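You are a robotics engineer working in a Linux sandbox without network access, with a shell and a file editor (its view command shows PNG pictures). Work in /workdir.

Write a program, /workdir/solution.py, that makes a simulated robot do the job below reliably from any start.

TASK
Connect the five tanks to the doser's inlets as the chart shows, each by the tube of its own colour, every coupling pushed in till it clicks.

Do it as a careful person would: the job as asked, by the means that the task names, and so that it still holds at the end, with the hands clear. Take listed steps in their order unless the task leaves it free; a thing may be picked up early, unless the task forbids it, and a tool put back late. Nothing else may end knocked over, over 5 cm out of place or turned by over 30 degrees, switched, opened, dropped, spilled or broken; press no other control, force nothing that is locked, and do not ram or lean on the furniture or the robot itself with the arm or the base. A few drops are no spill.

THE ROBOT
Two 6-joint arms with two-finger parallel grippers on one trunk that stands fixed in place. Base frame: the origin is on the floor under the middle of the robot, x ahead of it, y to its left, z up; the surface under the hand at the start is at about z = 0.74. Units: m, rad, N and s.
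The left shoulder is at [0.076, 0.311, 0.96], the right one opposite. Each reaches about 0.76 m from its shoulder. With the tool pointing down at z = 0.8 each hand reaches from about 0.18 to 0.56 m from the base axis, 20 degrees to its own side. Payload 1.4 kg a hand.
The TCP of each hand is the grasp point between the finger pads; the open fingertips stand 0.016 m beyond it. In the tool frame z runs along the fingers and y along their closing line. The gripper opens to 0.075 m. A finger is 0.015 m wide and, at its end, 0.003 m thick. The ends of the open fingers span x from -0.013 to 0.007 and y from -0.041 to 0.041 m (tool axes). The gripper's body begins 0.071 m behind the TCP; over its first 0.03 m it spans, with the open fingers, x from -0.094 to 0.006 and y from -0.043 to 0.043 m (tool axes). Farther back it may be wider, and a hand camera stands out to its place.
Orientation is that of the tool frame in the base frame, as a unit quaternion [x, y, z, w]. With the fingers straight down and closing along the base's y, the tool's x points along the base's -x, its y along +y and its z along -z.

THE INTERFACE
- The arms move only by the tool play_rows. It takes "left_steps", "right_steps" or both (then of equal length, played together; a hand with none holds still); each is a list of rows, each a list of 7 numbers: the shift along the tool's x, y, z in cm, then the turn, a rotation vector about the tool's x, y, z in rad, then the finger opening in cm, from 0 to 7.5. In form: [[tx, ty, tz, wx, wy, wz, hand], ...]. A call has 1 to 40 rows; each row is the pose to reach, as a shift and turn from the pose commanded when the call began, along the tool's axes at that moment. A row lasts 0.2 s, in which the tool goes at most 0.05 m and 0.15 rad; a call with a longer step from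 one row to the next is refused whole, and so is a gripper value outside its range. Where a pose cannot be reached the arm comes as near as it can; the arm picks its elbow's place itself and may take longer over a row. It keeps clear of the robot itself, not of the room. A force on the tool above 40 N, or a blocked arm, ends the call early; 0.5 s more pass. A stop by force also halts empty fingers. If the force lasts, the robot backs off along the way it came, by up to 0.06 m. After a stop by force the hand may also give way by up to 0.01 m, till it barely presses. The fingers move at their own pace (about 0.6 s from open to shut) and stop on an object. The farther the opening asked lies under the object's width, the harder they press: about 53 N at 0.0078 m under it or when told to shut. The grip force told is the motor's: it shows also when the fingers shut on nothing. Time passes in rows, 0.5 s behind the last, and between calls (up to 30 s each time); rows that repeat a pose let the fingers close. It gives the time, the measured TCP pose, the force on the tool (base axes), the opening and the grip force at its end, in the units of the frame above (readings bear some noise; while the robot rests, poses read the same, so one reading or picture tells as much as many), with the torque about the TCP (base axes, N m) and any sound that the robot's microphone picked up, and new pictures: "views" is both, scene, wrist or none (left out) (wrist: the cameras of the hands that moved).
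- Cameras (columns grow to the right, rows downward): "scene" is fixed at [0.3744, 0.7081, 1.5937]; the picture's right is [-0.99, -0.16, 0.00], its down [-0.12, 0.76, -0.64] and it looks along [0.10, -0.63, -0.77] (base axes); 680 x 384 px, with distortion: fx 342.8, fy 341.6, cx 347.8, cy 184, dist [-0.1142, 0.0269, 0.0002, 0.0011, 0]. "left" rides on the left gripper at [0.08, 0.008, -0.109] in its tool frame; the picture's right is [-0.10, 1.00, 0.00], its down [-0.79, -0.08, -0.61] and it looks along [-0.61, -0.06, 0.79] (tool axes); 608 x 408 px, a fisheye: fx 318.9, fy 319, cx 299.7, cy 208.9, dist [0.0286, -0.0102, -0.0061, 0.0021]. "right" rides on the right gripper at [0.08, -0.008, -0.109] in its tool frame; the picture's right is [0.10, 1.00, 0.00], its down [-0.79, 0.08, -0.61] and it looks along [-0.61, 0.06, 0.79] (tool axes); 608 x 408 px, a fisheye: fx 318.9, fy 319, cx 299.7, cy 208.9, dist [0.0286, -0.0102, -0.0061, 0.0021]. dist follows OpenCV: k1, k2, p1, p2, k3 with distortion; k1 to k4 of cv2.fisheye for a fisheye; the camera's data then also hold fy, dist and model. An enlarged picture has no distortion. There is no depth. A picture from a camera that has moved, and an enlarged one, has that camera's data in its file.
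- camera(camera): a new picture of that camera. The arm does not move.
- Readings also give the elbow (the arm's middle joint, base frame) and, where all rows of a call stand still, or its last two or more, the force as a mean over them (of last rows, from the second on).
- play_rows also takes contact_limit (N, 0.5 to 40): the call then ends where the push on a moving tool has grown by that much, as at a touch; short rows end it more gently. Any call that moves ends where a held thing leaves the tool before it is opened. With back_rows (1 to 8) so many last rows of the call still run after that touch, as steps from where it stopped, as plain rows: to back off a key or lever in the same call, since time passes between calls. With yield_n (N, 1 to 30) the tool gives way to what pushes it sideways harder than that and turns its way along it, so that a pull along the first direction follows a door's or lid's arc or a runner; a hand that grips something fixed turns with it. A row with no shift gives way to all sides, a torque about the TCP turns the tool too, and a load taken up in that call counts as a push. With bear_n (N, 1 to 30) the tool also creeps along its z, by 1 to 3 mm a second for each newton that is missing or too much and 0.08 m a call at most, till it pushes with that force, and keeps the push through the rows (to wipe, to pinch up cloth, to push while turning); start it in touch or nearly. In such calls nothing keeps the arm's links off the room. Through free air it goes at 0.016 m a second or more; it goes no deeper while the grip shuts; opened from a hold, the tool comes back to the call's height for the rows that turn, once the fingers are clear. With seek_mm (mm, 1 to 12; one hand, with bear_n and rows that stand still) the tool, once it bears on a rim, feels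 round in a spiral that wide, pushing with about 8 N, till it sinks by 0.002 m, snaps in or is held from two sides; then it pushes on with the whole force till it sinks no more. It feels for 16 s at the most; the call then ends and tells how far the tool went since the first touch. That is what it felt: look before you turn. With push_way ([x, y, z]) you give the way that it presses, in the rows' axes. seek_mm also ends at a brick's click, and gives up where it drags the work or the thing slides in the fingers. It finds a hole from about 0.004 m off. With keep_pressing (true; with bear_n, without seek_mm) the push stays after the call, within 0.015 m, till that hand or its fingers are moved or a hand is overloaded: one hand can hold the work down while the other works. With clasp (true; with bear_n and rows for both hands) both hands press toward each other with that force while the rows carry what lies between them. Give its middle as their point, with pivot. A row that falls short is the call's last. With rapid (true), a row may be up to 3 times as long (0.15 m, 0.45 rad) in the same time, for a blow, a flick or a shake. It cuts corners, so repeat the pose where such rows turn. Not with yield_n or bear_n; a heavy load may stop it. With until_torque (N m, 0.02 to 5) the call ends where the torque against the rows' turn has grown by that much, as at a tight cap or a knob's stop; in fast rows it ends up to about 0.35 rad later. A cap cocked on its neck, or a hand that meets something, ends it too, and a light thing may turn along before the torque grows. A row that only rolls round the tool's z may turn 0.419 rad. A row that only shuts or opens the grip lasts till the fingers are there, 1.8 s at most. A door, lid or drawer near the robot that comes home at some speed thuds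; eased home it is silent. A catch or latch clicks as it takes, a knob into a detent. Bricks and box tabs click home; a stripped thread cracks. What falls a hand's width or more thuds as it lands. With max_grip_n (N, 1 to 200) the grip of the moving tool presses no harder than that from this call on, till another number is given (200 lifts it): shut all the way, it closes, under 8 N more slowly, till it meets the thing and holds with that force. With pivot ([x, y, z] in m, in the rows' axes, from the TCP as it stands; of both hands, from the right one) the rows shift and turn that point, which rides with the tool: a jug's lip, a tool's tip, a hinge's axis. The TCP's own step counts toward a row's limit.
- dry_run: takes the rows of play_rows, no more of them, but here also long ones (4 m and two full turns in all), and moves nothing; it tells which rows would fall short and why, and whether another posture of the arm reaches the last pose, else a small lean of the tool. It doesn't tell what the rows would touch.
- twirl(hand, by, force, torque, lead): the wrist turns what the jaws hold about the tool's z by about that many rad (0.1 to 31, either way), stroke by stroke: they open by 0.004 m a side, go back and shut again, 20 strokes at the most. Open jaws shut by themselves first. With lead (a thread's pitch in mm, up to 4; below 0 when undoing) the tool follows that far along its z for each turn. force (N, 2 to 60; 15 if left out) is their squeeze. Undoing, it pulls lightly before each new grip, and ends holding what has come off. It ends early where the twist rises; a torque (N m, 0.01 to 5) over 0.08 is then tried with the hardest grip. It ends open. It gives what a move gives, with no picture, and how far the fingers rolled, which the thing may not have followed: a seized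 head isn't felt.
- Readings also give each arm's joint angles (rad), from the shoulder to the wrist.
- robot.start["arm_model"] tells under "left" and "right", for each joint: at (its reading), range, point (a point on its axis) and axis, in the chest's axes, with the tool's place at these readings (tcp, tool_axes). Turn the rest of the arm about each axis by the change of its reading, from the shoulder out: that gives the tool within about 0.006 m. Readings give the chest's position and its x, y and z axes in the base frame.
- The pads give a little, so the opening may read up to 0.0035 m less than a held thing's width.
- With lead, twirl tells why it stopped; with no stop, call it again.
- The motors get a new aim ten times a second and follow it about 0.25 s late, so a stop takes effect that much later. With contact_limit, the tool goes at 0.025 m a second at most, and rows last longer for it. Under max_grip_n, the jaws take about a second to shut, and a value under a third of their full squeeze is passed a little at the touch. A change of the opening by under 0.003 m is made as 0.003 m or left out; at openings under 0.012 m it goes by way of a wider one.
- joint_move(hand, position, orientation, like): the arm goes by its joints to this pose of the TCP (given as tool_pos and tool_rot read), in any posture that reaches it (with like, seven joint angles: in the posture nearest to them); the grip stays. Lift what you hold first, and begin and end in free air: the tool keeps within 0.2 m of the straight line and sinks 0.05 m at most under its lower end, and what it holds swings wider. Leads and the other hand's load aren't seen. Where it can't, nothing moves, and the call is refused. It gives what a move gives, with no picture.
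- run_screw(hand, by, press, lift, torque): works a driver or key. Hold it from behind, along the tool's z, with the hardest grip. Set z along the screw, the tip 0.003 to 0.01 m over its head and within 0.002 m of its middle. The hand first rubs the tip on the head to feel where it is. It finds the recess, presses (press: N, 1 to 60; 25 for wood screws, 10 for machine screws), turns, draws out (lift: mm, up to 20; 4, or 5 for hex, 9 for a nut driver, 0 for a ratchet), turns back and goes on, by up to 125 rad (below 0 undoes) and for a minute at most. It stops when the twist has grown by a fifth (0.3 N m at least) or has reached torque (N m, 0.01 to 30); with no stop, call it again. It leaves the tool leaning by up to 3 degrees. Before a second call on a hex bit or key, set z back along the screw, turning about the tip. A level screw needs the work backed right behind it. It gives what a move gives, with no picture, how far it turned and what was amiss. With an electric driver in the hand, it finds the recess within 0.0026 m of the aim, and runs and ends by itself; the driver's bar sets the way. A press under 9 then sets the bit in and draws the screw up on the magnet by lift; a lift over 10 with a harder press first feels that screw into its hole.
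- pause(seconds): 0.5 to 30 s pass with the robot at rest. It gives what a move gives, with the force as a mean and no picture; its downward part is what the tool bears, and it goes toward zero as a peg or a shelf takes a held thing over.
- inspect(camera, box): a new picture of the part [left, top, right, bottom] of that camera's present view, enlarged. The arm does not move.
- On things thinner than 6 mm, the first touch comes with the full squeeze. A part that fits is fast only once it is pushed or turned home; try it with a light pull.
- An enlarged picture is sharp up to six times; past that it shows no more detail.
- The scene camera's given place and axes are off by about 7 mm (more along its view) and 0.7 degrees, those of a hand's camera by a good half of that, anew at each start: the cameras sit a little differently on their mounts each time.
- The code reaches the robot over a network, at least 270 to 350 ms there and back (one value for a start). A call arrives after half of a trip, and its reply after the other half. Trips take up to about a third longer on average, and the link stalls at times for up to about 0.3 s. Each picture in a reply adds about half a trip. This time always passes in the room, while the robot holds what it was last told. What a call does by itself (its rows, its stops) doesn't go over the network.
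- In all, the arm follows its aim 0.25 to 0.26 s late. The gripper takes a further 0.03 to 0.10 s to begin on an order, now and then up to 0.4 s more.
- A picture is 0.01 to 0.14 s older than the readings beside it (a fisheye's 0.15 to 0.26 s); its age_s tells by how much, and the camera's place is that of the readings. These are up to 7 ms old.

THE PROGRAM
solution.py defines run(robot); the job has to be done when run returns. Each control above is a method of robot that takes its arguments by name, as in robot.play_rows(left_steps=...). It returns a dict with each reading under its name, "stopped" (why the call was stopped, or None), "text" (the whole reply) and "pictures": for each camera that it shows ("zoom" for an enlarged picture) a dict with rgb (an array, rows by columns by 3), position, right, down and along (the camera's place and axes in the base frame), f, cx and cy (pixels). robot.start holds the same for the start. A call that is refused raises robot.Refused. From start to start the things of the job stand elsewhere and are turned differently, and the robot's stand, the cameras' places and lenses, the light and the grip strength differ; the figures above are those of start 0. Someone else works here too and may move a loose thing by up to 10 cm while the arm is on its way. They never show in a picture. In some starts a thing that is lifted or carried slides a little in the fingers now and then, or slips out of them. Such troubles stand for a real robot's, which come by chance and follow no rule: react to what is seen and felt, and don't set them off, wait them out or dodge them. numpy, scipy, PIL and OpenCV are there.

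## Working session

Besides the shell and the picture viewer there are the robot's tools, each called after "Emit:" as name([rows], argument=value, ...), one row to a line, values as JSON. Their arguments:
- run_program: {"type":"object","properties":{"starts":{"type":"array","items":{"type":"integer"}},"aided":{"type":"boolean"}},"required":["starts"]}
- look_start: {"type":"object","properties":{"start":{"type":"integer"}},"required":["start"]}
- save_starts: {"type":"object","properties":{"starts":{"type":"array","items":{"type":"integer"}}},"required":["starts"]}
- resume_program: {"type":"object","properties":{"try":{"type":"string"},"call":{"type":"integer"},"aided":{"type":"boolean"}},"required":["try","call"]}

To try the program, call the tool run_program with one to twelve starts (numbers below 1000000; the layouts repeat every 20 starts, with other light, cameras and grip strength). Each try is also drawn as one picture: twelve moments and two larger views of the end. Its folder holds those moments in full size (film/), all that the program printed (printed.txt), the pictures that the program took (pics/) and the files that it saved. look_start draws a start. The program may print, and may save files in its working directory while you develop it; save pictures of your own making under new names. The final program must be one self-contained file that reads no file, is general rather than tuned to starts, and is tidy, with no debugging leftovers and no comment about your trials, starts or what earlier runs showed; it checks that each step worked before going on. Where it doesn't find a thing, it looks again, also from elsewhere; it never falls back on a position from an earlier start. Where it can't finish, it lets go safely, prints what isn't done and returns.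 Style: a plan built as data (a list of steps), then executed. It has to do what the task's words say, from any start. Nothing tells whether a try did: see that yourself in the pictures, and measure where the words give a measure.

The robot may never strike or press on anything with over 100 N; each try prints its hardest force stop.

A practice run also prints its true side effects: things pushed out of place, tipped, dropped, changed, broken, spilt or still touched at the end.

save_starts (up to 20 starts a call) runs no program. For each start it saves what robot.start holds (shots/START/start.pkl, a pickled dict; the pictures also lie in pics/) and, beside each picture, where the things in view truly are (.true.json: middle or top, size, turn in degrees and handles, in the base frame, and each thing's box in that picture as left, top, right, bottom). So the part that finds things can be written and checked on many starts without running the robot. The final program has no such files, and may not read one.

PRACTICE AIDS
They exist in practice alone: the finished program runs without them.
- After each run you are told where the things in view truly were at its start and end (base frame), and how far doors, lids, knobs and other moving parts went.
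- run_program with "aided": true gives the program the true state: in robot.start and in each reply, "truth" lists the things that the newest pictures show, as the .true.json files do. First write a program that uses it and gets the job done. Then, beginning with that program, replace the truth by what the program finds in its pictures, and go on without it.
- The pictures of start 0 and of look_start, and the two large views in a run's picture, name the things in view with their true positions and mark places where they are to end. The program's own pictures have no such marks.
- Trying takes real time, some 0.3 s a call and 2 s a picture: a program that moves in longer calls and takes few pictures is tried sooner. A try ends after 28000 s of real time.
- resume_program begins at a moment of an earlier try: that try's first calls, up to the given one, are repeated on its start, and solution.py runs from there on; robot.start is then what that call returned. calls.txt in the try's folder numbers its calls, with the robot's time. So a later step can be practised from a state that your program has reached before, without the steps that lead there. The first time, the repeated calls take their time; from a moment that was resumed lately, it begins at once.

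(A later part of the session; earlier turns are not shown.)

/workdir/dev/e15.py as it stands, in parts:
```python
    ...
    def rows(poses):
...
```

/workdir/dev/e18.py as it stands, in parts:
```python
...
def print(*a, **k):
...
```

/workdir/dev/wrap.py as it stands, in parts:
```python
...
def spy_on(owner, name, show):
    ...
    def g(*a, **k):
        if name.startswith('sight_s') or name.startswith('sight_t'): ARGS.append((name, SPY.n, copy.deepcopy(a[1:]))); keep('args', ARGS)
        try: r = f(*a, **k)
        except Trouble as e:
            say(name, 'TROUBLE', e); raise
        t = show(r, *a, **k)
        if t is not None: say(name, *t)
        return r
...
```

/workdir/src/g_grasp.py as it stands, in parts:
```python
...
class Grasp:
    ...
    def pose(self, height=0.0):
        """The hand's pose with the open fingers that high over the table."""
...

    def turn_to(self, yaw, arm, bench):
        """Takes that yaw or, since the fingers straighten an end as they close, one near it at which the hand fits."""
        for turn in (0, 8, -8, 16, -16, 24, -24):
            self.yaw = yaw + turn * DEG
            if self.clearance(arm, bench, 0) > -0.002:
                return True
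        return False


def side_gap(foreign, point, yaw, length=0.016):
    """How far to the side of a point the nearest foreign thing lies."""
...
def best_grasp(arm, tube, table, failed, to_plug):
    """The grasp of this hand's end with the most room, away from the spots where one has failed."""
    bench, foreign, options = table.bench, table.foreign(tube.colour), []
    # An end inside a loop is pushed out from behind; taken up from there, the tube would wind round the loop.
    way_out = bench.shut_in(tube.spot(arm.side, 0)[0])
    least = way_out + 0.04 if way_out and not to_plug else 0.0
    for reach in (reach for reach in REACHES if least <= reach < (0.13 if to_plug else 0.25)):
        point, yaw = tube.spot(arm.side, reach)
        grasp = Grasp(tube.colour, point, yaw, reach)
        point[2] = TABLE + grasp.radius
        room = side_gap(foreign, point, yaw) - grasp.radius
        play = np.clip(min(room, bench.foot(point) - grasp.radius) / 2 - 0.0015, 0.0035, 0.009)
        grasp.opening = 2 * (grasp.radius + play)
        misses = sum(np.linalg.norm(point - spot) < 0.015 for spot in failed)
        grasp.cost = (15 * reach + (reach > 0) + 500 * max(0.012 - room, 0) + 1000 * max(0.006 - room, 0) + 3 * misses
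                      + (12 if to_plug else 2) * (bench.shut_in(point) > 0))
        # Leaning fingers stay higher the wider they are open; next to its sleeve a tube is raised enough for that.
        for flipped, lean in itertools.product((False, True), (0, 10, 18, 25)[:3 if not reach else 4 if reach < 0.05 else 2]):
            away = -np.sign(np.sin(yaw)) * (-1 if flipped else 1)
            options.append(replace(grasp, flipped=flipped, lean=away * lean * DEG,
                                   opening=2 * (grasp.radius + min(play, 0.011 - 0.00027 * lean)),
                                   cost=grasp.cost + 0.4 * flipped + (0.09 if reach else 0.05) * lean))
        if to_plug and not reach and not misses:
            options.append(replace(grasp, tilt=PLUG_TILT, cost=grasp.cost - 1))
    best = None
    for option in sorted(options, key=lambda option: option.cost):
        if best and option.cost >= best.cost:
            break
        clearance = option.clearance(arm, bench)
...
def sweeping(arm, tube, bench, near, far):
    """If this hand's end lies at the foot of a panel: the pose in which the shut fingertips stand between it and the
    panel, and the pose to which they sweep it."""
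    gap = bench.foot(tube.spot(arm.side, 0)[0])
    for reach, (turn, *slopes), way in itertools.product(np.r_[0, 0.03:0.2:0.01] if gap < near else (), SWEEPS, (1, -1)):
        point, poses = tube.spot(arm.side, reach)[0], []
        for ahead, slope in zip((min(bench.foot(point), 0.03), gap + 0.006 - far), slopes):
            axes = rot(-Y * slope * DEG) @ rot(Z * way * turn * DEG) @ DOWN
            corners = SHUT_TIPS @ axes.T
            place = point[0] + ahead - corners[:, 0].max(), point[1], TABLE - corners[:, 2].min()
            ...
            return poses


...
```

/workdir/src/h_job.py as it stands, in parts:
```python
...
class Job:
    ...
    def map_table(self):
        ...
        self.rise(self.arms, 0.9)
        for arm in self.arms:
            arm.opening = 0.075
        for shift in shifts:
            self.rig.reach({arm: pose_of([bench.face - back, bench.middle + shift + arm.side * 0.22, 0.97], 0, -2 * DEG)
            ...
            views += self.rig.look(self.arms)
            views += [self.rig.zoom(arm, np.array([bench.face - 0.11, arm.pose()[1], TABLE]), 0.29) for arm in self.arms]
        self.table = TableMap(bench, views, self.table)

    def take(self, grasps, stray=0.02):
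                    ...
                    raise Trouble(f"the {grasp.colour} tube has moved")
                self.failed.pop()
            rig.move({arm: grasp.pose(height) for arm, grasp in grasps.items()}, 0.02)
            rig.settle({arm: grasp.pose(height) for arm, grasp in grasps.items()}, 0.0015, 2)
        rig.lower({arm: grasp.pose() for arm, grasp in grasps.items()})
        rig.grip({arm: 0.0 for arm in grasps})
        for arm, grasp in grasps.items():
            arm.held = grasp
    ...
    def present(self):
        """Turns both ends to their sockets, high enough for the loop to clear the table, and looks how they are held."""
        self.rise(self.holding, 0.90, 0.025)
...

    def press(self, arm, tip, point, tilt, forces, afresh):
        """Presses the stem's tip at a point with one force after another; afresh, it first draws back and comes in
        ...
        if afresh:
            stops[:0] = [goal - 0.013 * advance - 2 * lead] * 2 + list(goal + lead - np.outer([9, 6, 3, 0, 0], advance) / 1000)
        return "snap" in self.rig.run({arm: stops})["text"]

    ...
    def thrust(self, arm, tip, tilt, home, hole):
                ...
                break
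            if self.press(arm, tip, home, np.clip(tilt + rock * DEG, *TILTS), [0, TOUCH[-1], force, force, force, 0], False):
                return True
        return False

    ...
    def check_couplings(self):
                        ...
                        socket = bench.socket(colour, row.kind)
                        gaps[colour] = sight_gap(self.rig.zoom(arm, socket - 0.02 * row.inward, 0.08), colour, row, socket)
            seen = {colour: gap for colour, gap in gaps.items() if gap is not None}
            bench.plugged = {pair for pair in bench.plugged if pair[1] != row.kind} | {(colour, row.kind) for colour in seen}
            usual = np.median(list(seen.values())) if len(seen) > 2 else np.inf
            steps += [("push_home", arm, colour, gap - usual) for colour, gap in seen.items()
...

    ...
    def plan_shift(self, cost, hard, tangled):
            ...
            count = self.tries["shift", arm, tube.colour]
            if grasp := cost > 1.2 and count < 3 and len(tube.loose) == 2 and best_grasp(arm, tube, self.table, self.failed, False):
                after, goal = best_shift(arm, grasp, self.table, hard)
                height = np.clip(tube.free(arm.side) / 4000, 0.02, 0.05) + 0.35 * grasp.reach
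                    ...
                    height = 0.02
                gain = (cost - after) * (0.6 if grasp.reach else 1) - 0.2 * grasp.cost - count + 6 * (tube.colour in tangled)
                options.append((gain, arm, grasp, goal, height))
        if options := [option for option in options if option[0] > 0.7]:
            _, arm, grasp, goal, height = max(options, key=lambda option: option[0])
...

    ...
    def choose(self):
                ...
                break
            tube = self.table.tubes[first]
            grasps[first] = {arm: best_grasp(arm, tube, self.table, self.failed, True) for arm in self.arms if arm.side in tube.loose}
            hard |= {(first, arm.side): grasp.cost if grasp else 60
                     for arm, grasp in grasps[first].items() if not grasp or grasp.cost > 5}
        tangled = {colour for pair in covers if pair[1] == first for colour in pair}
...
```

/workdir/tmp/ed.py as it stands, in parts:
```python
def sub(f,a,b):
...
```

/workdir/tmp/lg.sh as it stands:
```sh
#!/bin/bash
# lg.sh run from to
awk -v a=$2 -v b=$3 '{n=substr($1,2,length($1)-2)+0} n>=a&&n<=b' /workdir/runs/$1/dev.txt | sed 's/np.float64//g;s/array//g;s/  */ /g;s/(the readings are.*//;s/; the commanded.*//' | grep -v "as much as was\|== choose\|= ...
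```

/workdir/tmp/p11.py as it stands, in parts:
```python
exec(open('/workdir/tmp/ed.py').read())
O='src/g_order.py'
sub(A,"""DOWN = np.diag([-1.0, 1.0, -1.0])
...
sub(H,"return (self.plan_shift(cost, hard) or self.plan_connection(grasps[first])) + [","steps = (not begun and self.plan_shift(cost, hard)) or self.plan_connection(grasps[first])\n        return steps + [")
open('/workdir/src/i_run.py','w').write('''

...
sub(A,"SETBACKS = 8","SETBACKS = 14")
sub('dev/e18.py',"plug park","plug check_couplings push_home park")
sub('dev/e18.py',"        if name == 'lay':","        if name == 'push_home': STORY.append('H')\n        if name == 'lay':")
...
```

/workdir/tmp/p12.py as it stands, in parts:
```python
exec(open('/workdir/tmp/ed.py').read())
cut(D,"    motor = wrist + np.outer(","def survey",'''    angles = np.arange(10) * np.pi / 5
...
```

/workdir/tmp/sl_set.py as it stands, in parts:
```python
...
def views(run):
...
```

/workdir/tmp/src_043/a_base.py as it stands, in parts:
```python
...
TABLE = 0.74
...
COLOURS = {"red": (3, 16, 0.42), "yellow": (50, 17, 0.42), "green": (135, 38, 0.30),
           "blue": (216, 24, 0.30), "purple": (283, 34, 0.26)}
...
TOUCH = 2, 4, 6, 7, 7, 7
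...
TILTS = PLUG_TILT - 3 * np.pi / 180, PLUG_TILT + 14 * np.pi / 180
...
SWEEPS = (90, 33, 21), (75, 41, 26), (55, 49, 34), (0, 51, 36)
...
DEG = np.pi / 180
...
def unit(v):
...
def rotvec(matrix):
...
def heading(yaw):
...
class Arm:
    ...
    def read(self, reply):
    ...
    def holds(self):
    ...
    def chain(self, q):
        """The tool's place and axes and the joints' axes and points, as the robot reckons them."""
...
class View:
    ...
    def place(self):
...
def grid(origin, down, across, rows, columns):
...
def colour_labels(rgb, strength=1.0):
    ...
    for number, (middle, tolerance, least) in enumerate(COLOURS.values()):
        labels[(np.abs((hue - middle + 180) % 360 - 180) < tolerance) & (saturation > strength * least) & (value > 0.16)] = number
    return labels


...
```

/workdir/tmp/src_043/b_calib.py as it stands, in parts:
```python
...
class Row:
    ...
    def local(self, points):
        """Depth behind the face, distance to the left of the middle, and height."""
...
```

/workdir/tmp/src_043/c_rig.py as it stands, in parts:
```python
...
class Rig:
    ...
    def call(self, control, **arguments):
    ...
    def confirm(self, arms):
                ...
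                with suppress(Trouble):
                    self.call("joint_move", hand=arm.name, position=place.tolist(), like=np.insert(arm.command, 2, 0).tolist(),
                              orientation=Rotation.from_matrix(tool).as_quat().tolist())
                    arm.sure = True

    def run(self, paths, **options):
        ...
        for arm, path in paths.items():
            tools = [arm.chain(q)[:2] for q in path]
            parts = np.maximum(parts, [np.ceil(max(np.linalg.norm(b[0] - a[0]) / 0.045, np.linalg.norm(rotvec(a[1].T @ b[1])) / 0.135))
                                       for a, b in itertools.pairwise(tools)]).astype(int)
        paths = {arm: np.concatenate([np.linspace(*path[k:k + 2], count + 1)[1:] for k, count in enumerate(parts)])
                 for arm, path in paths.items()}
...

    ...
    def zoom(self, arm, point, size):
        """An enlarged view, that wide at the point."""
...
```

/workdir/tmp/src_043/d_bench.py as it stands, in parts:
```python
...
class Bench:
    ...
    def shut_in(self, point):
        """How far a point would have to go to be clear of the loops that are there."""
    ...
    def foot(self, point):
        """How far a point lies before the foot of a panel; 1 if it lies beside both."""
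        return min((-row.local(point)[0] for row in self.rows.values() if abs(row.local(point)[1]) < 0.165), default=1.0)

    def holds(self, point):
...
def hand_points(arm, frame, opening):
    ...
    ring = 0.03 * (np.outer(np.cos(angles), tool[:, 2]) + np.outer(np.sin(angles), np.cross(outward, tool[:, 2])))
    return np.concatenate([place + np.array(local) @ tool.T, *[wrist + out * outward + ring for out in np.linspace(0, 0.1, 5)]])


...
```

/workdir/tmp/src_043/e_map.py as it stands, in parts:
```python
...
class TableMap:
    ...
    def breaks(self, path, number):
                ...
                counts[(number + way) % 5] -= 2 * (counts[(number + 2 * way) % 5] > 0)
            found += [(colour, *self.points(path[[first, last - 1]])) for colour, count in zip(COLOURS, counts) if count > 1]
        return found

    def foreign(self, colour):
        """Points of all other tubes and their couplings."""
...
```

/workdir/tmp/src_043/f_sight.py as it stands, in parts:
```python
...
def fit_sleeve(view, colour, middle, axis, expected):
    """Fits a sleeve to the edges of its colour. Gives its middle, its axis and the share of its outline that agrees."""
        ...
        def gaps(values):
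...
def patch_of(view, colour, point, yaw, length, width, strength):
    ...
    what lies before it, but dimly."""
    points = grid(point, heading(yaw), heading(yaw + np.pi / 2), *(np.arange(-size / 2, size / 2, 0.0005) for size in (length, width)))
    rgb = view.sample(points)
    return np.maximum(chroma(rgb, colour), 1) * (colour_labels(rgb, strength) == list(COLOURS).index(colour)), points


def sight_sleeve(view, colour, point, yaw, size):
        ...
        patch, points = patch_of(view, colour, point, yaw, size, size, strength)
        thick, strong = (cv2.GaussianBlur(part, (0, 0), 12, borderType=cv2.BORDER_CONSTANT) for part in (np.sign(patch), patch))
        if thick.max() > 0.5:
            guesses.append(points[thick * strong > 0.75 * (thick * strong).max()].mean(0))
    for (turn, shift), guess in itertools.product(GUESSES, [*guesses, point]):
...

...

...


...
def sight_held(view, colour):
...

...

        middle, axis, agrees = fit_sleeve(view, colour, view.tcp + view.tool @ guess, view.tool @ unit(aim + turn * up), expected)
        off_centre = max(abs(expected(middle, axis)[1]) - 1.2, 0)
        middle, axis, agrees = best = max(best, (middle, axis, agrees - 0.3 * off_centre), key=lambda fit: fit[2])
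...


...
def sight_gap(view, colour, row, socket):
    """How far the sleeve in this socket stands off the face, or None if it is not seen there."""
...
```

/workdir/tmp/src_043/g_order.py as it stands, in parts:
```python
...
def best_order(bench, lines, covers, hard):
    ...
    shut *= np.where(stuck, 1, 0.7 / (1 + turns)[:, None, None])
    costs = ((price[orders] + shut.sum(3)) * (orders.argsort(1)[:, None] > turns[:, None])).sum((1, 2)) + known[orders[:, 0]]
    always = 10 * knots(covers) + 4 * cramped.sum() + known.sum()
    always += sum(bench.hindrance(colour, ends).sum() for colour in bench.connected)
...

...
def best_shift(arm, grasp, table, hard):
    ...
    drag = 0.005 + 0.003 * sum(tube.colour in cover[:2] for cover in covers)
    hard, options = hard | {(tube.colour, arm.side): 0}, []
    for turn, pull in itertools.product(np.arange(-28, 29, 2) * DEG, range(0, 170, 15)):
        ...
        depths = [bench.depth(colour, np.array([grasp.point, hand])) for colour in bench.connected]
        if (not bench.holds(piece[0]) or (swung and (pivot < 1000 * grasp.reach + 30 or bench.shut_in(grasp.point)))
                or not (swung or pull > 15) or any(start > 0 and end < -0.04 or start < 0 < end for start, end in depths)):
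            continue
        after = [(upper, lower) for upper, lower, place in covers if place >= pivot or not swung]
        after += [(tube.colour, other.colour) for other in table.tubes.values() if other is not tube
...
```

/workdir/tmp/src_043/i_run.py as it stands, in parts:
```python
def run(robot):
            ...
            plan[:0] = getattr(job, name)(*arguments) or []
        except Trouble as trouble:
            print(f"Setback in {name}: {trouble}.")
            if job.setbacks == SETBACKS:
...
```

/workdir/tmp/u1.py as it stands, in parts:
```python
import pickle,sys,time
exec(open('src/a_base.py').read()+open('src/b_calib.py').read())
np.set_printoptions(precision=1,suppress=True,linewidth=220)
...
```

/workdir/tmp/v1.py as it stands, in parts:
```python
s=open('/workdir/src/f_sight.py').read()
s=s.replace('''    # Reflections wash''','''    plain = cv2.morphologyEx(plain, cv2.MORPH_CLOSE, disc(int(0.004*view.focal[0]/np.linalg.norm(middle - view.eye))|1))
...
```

```bash
cd /workdir; cat > tmp/p1.py <<'EOF'
exec(open('/workdir/tmp/ed.py').read())
sub('src/a_base.py','''        labels[(np.abs((hue - middle + 180) % 360 - 180) < tolerance) & (saturation > strength * least) & (value > 0.16)] = number
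''','''        off = np.abs((hue - middle + 180) % 360 - 180)
        labels[(off < tolerance) & (saturation > strength * least) & (value > 0.16)] = number
''')
sub('src/c_rig.py','''                    self.call("joint_move", hand=arm.name, position=place.tolist(), like=np.insert(arm.command, 2, 0).tolist(),
                              orientation=Rotation.from_matrix(tool).as_quat().tolist())
''','''                    self.call("joint_move", hand=arm.name, position=place.tolist(),
                              orientation=Rotation.from_matrix(tool).as_quat().tolist(),
                              like=np.insert(arm.command, 2, 0).tolist())
''')
sub('src/c_rig.py','''            tools = [arm.chain(q)[:2] for q in path]
            parts = np.maximum(parts, [np.ceil(max(np.linalg.norm(b[0] - a[0]) / 0.045, np.linalg.norm(rotvec(a[1].T @ b[1])) / 0.135))
                                       for a, b in itertools.pairwise(tools)]).astype(int)
''','''            lengths = [max(np.linalg.norm(b[0] - a[0]) / 0.045, np.linalg.norm(rotvec(a[1].T @ b[1])) / 0.135)
                       for a, b in itertools.pairwise(map(arm.chain, path))]
            parts = np.maximum(parts, np.ceil(lengths)).astype(int)
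''')
sub('src/d_bench.py','''        return min((-row.local(point)[0] for row in self.rows.values() if abs(row.local(point)[1]) < 0.165), default=1.0)
''','''        places = [row.local(point) for row in self.rows.values()]
        return min((-depth for depth, aside, _ in places if abs(aside) < 0.165), default=1.0)
''')
sub('src/d_bench.py','''    return np.concatenate([place + np.array(local) @ tool.T, *[wrist + out * outward + ring for out in np.linspace(0, 0.1, 5)]])
''','''    motor = [wrist + out * outward + ring for out in np.linspace(0, 0.1, 5)]
    return np.concatenate([place + np.array(local) @ tool.T, *motor])
''')
sub('src/e_map.py','''            found += [(colour, *self.points(path[[first, last - 1]])) for colour, count in zip(COLOURS, counts) if count > 1]
''','''            limits = self.points(path[[first, last - 1]])
            found += [(colour, *limits) for colour, count in zip(COLOURS, counts) if count > 1]
''')
sub('src/f_sight.py','''    points = grid(point, heading(yaw), heading(yaw + np.pi / 2), *(np.arange(-size / 2, size / 2, 0.0005) for size in (length, width)))
''','''    steps = [np.arange(-size / 2, size / 2, 0.0005) for size in (length, width)]
    points = grid(point, heading(yaw), heading(yaw + np.pi / 2), *steps)
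''')
sub('src/f_sight.py','''        thick, strong = (cv2.GaussianBlur(part, (0, 0), 12, borderType=cv2.BORDER_CONSTANT) for part in (np.sign(patch), patch))
''','''        thick, strong = (cv2.GaussianBlur(part, (0, 0), 12, borderType=cv2.BORDER_CONSTANT)
                         for part in (np.sign(patch), patch))
''')
sub('src/f_sight.py','''        middle, axis, agrees = fit_sleeve(view, colour, view.tcp + view.tool @ guess, view.tool @ unit(aim + turn * up), expected)
''','''        middle, axis = view.tcp + view.tool @ guess, view.tool @ unit(aim + turn * up)
        middle, axis, agrees = fit_sleeve(view, colour, middle, axis, expected)
''')
sub('src/g_grasp.py','''        for flipped, lean in itertools.product((False, True), (0, 10, 18, 25)[:3 if not reach else 4 if reach < 0.05 else 2]):
''','''        leans = (0, 10, 18) if not reach else (0, 10, 18, 25) if reach < 0.05 else (0, 10)
        for flipped, lean in itertools.product((False, True), leans):
''')
sub('src/g_grasp.py','''    for reach, (turn, *slopes), way in itertools.product(np.r_[0, 0.03:0.2:0.01] if gap < near else (), SWEEPS, (1, -1)):
''','''    if gap > near:
        return None
    for reach, (turn, *slopes), way in itertools.product((0, *np.arange(0.03, 0.2, 0.01)), SWEEPS, (1, -1)):
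''')
sub('src/g_grasp.py','''    """If this hand's end lies at the foot of a panel: the pose in which the shut fingertips stand between it and the
    panel, and the pose to which they sweep it."""''','''    """If this hand's end lies that near to a panel: the pose in which the shut fingertips stand between it and the
    panel, and the pose at which they have swept it that far from the panel."""''')
sub('src/g_order.py','''    costs = ((price[orders] + shut.sum(3)) * (orders.argsort(1)[:, None] > turns[:, None])).sum((1, 2)) + known[orders[:, 0]]
''','''    later = orders.argsort(1)[:, None] > turns[:, None]
    costs = ((price[orders] + shut.sum(3)) * later).sum((1, 2)) + known[orders[:, 0]]
''')
sub('src/g_order.py','''        if (not bench.holds(piece[0]) or (swung and (pivot < 1000 * grasp.reach + 30 or bench.shut_in(grasp.point)))
                or not (swung or pull > 15) or any(start > 0 and end < -0.04 or start < 0 < end for start, end in depths)):
            continue
''','''        crosses_loop = any(start > 0 and end < -0.04 or start < 0 < end for start, end in depths)
        if crosses_loop or not bench.holds(piece[0]) or not (swings if swung else pull > 15):
            continue
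''')
sub('src/g_order.py','''    hard, options = hard |''','''    swings = pivot >= 1000 * grasp.reach + 30 and not bench.shut_in(grasp.point)
    hard, options = hard |''')
sub('src/h_job.py','''            views += [self.rig.zoom(arm, np.array([bench.face - 0.11, arm.pose()[1], TABLE]), 0.29) for arm in self.arms]
''','''            for arm in self.arms:
                views.append(self.rig.zoom(arm, np.array([bench.face - 0.11, arm.pose()[1], TABLE]), 0.29))
''')
sub('src/h_job.py','''        """Turns both ends to their sockets, high enough for the loop to clear the table, and looks how they are held."""''','''        """Turns the ends to their sockets, high enough for the loop to clear the table, and looks how they are held."""''')
sub('src/h_job.py','''            stops[:0] = [goal - 0.013 * advance - 2 * lead] * 2 + list(goal + lead - np.outer([9, 6, 3, 0, 0], advance) / 1000)
''','''            approach = [goal + lead - back * advance for back in (0.009, 0.006, 0.003, 0, 0)]
            stops = [goal - 2 * lead - 0.013 * advance] * 2 + approach + stops
''')
sub('src/h_job.py','''            if self.press(arm, tip, home, np.clip(tilt + rock * DEG, *TILTS), [0, TOUCH[-1], force, force, force, 0], False):
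''','''            forces = 0, TOUCH[-1], force, force, force, 0
            if self.press(arm, tip, home, np.clip(tilt + rock * DEG, *TILTS), forces, False):
''')
sub('src/h_job.py','''                        gaps[colour] = sight_gap(self.rig.zoom(arm, socket - 0.02 * row.inward, 0.08), colour, row, socket)
''','''                        view = self.rig.zoom(arm, socket - 0.02 * row.inward, 0.08)
                        gaps[colour] = sight_gap(view, colour, row, socket)
''')
sub('src/h_job.py','''            bench.plugged = {pair for pair in bench.plugged if pair[1] != row.kind} | {(colour, row.kind) for colour in seen}
''','''            bench.plugged -= {(colour, row.kind) for colour in COLOURS}
            bench.plugged |= {(colour, row.kind) for colour in seen}
''')
sub('src/h_job.py','''            if grasp := cost > 1.2 and count < 3 and len(tube.loose) == 2 and best_grasp(arm, tube, self.table, self.failed, False):
''','''            worth_trying = cost > 1.2 and count < 3 and len(tube.loose) == 2
            if worth_trying and (grasp := best_grasp(arm, tube, self.table, self.failed, False)):
''')
sub('src/h_job.py','''                gain = (cost - after) * (0.6 if grasp.reach else 1) - 0.2 * grasp.cost - count + 6 * (tube.colour in tangled)
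                options.append((gain, arm, grasp, goal, height))
''','''                gain = (cost - after) * (0.6 if grasp.reach else 1) + 6 * (tube.colour in tangled)
                options.append((gain - 0.2 * grasp.cost - count, arm, grasp, goal, height))
''')
sub('src/h_job.py','''            tube = self.table.tubes[first]
            grasps[first] = {arm: best_grasp(arm, tube, self.table, self.failed, True) for arm in self.arms if arm.side in tube.loose}
''','''            grasps[first] = {arm: best_grasp(arm, tube, self.table, self.failed, True)
                             for arm, tube in ends if tube.colour == first}
''')
EOF
python tmp/p1.py; awk 'length>120{print FILENAME":"FNR": "$0}' src/*.py; cat > tmp/unused.py <<'EOF'
import ast,collections,glob
src=''.join(open(f).read() for f in sorted(glob.glob('src/*.py'))); t=ast.parse(src)
use=collections.Counter(); defs=set()
for n in ast.walk(t):
    if isinstance(n,ast.Name): (use.update([n.id]) if isinstance(n.ctx,ast.Load) else defs.add(n.id))
    elif isinstance(n,ast.Attribute): (use.update([n.attr]) if isinstance(n.ctx,ast.Load) else defs.add(n.attr))
    elif isinstance(n,(ast.FunctionDef,ast.ClassDef)): defs.add(n.name)
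    elif isinstance(n,ast.alias): defs.add(n.asname or n.name)
    elif isinstance(n,ast.Constant) and isinstance(n.value,str): use.update([n.value])
print('global',sorted(d for d in defs if not use[d] and not d.startswith('_')))
for f in ast.walk(t):
    if isinstance(f,ast.FunctionDef):
        ld={n.id for n in ast.walk(f) if isinstance(n,ast.Name) and isinstance(n.ctx,ast.Load)}
        st={n.id for n in ast.walk(f) if isinstance(n,ast.Name) and not isinstance(n.ctx,ast.Load)}|{a.arg for a in f.args.args}
        if st-ld-{'_','self'}: print(f.name,st-ld-{'_','self'})
EOF
python tmp/unused.py; python tmp/w12.py 042_start201:293,368 041_start181:550,588 043_start207:25| tail
```

```text
global []
042_start201 293 gpyrb 16.9 shift pR r0 c1.3 2s
042_start201 368 gpyrb 16.3 shift gL r25 c4.7 2s
041_start181 550 sweep [439.7  20.8]
041_start181 588 sweep [425.5 178.7]
043_start207 25 sweep [445.5 301.8]
```

```bash
cd /workdir; grep -H "left the tool\|has lost\|thud" runs/0[23]*/dev.txt runs/04*/dev.txt | grep -v END | cut -c1-150 | head -30; for a in "035_start87 235 275" "040_start161 195 225" "035_start95 625 665"; do echo $a; bash tmp/lg.sh $a 130 | grep "==\|END\|grip\|!!\|laying"; done
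```

```text
runs/021_start10/dev.txt:[416] !! ['heard: thud']
runs/021_start10/dev.txt:[417] !! ['heard: thud']
runs/021_start5/dev.txt:[228] !! ['heard: thud, thud, thud']
runs/029_start39/dev.txt:[545] !! ['heard: thud']
runs/030_start41/dev.txt:[249] !! ['heard: thud']
runs/030_start41/dev.txt:[264] !! ['heard: thud, thud, thud']
runs/035_start87/dev.txt:[257] !! ['stopped in row 3 (left hand): the held thing left the tool; the commanded pose is now the measured one']
runs/035_start95/dev.txt:[644] !! ['stopped in row 7 (right hand): the held thing left the tool; the commanded pose is now the measured one']
runs/040_start138/dev.txt:[350] !! ['heard: thud, thud']
runs/040_start161/dev.txt:[206] !! ['stopped in row 3 (right hand): the held thing left the tool; the commanded pose is now the measured one']
runs/041_start135/dev.txt:[565] !! ['heard: thud, thud']
runs/041_start140/dev.txt:[314] !! ['heard: thud, thud, thud']
runs/043_start219/dev.txt:[108] !! ['heard: thud']
035_start87 235 275
[243] == take
[252] grip [('l', 0.0037, ([416.2, 54.1, 757.5]), 0)]
[255] == shift
[257] !! ['stopped in row 3 (left hand): the held thing left the tool
[257] END stopped in row 3 (left hand): the held thing left the tool
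[271] == take
040_start161 195 225
[205] grip [('r', 0.0129, ([409.5, 29.4, 759.2]), 0)]
[206] !! ['stopped in row 3 (right hand): the held thing left the tool
[206] END stopped in row 3 (right hand): the held thing left the tool
[222] == take
035_start95 625 665
[626] == plug
[630] !! ['heard: snap', 'stopped in row 11 (left hand): the arm was blocked
[635] == plug
[644] !! ['stopped in row 7 (right hand): the held thing left the tool
[645] !! ['stopped in row 3 (right hand): the force on the tool passed its limit at 40 N 
[646] !! ['stopped in row 3 (right hand): the force on the tool passed its limit at 40 N 
[647] !! ['stopped in row 12 (right hand): the arm was blocked (hand on something outside)
[648] !! ['stopped in row 11 (right hand): the arm was blocked (hand on something outside)
[649] !! ['stopped in row 12 (right hand): the arm was blocked (hand on something outside)
[649] END the right hand has lost the red tube
[664] == take
```

```bash
cd /workdir; bash tmp/lg.sh 043_start219 55 160 170; python tmp/film.py 043_start219 scene:1:9 4 1.0
```

```text
[57] plan_shift 4.8 []
[57] plan_connection ['yellow [468 360] yaw 84 reach 0 F t0 l18 o23 c2.3', 'yellow [ 461 -217] yaw -87 reach 0 t0 l0 o33 c0.0'] yr
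[57] == take
[60] sight_sleeve l [467.2 358.9 747.4] 83 true None
[61] sight_sleeve r [ 456. -222. 740.8] -88 true None
[65] sight_sleeve l [468.2 357.9 747.9] 83 true None
[66] sight_sleeve r [ 455.7 -221.8 740.6] -88 true None
[73] grip [('l', 0.0134, ([466.5, 360.8, 758.8]), 0), ('r', 0.0134, ([ 458.6, -218.5, 750.1]), 0)]
[77] == lift
[80] == regrasp
[80] resting_place yellow [344 390] yaw 90 reach 0 t47 l0 o34 c0.0
[92] sight_sleeve l [335.9 420.5 748.5] 90 true None
[95] sight_sleeve l [336.3 418.8 748.8] 91 true None
[101] grip [('l', 0.0134, ([344.1, 413.4, 757.4]), 49)]
[104] == regrasp
[104] resting_place yellow [ 384 -329] yaw -78 reach 0 t47 l0 o34 c0.0
[108] !! ['heard: thud']
[116] sight_sleeve r [ 384. -331.8 744. ] -68 true None
[119] sight_sleeve r [ 385.9 -331.3 744.7] -67 true None
[123] grip [('r', 0.0132, ([ 381.9, -321.9, 750.4]), 47)]
[126] == present
[131] sight_held [-0.1 -0.2 6.6] tilt 48.7 yaw -0.1 at [440.7 367.5 793.2] true None
[131] END the left fingers would meet the face before the coupling is home
[132] == lay
[132] laying_place [417.4 440.7 747.5]
[132] laying_place [ 432.4 -136.3 747.5]
[143] == check_couplings
[157] sweeping r red 20 [489.7 -92.6 755.1] [ 90. -0. -33.] [459.4 -92.6 756. ]
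[157] == sweep
```

View /workdir/tmp/a.jpg

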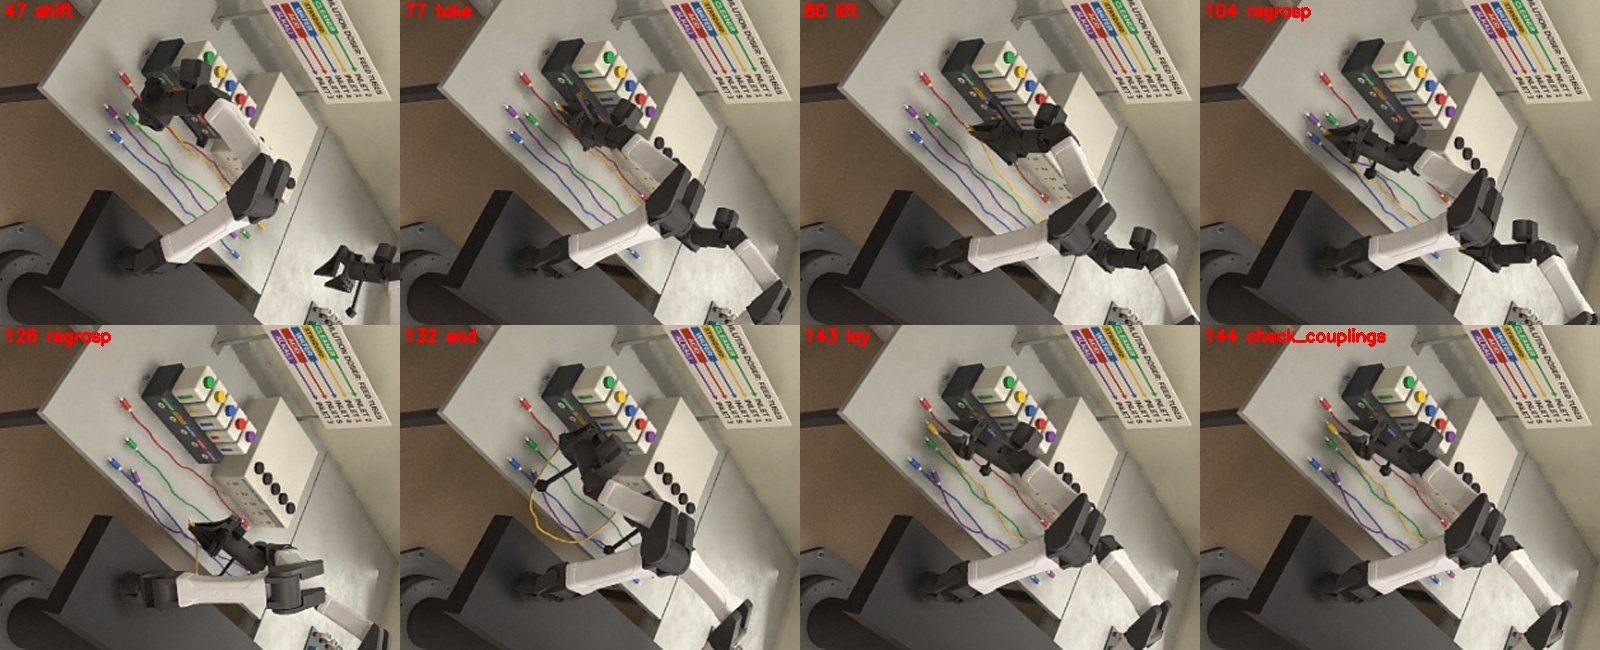

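```bash
cd /workdir; cat > tmp/p1.py <<'EOF'
exec(open('/workdir/tmp/ed.py').read())
sub('src/g_grasp.py','''    def turn_to(self, yaw, arm, bench):''','''    def narrow(self, foreign, bench):
        """Lets the fingers open half way to what lies beside the end; gives how far off the nearest tube is."""
        room = side_gap(foreign, self.point, self.yaw) - self.radius
        play = np.clip(min(room, bench.foot(self.point) - self.radius) / 2 - 0.0015, 0.0035, 0.009)
        self.opening = min(self.opening, 2 * (self.radius + play))
        return room

    def turn_to(self, yaw, arm, bench):''')
sub('src/g_grasp.py','''        room = side_gap(foreign, point, yaw) - grasp.radius
        play = np.clip(min(room, bench.foot(point) - grasp.radius) / 2 - 0.0015, 0.0035, 0.009)
        grasp.opening = 2 * (grasp.radius + play)
''','''        room = grasp.narrow(foreign, bench)
''')
sub('src/g_grasp.py','''opening=2 * (grasp.radius + min(play, 0.011 - 0.00027 * lean)),''','''opening=min(grasp.opening, 2 * (grasp.radius + 0.011 - 0.00027 * lean)),''')
sub('src/h_job.py','''                self.failed.pop()
''','''                self.failed.pop()
                grasp.narrow(self.table.foreign(grasp.colour), self.bench)
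                # The gripper cannot change its opening by less than this.
                if arm.opening - grasp.opening > 0.003:
                    arm.opening = grasp.opening
''')
sub('src/i_run.py','''        except Trouble as trouble:
''','''        # A fit raises ValueError on a picture that shows too little.
        except (Trouble, ValueError) as trouble:
''')
sub('dev/e18.py','''        except Trouble as e:''','''        except (Trouble, ValueError) as e:''')
EOF
python tmp/p1.py; ./mk.sh dev/wrap.py dev/e18.py; rm -rf tmp/src_044; cp -r src tmp/src_044; cat src/i_run.py
```

```text
built


def run(robot):
    job, plan = Job(robot), list(PLAN)
    while plan:
        name, *arguments = plan.pop(0)
        try:
            plan[:0] = getattr(job, name)(*arguments) or []
        # A fit raises ValueError on a picture that shows too little.
        except (Trouble, ValueError) as trouble:
            print(f"Setback in {name}: {trouble}.")
            if job.setbacks == SETBACKS:
                return job.give_up()
            plan = job.recover()
    print("All five tubes are connected.")
```

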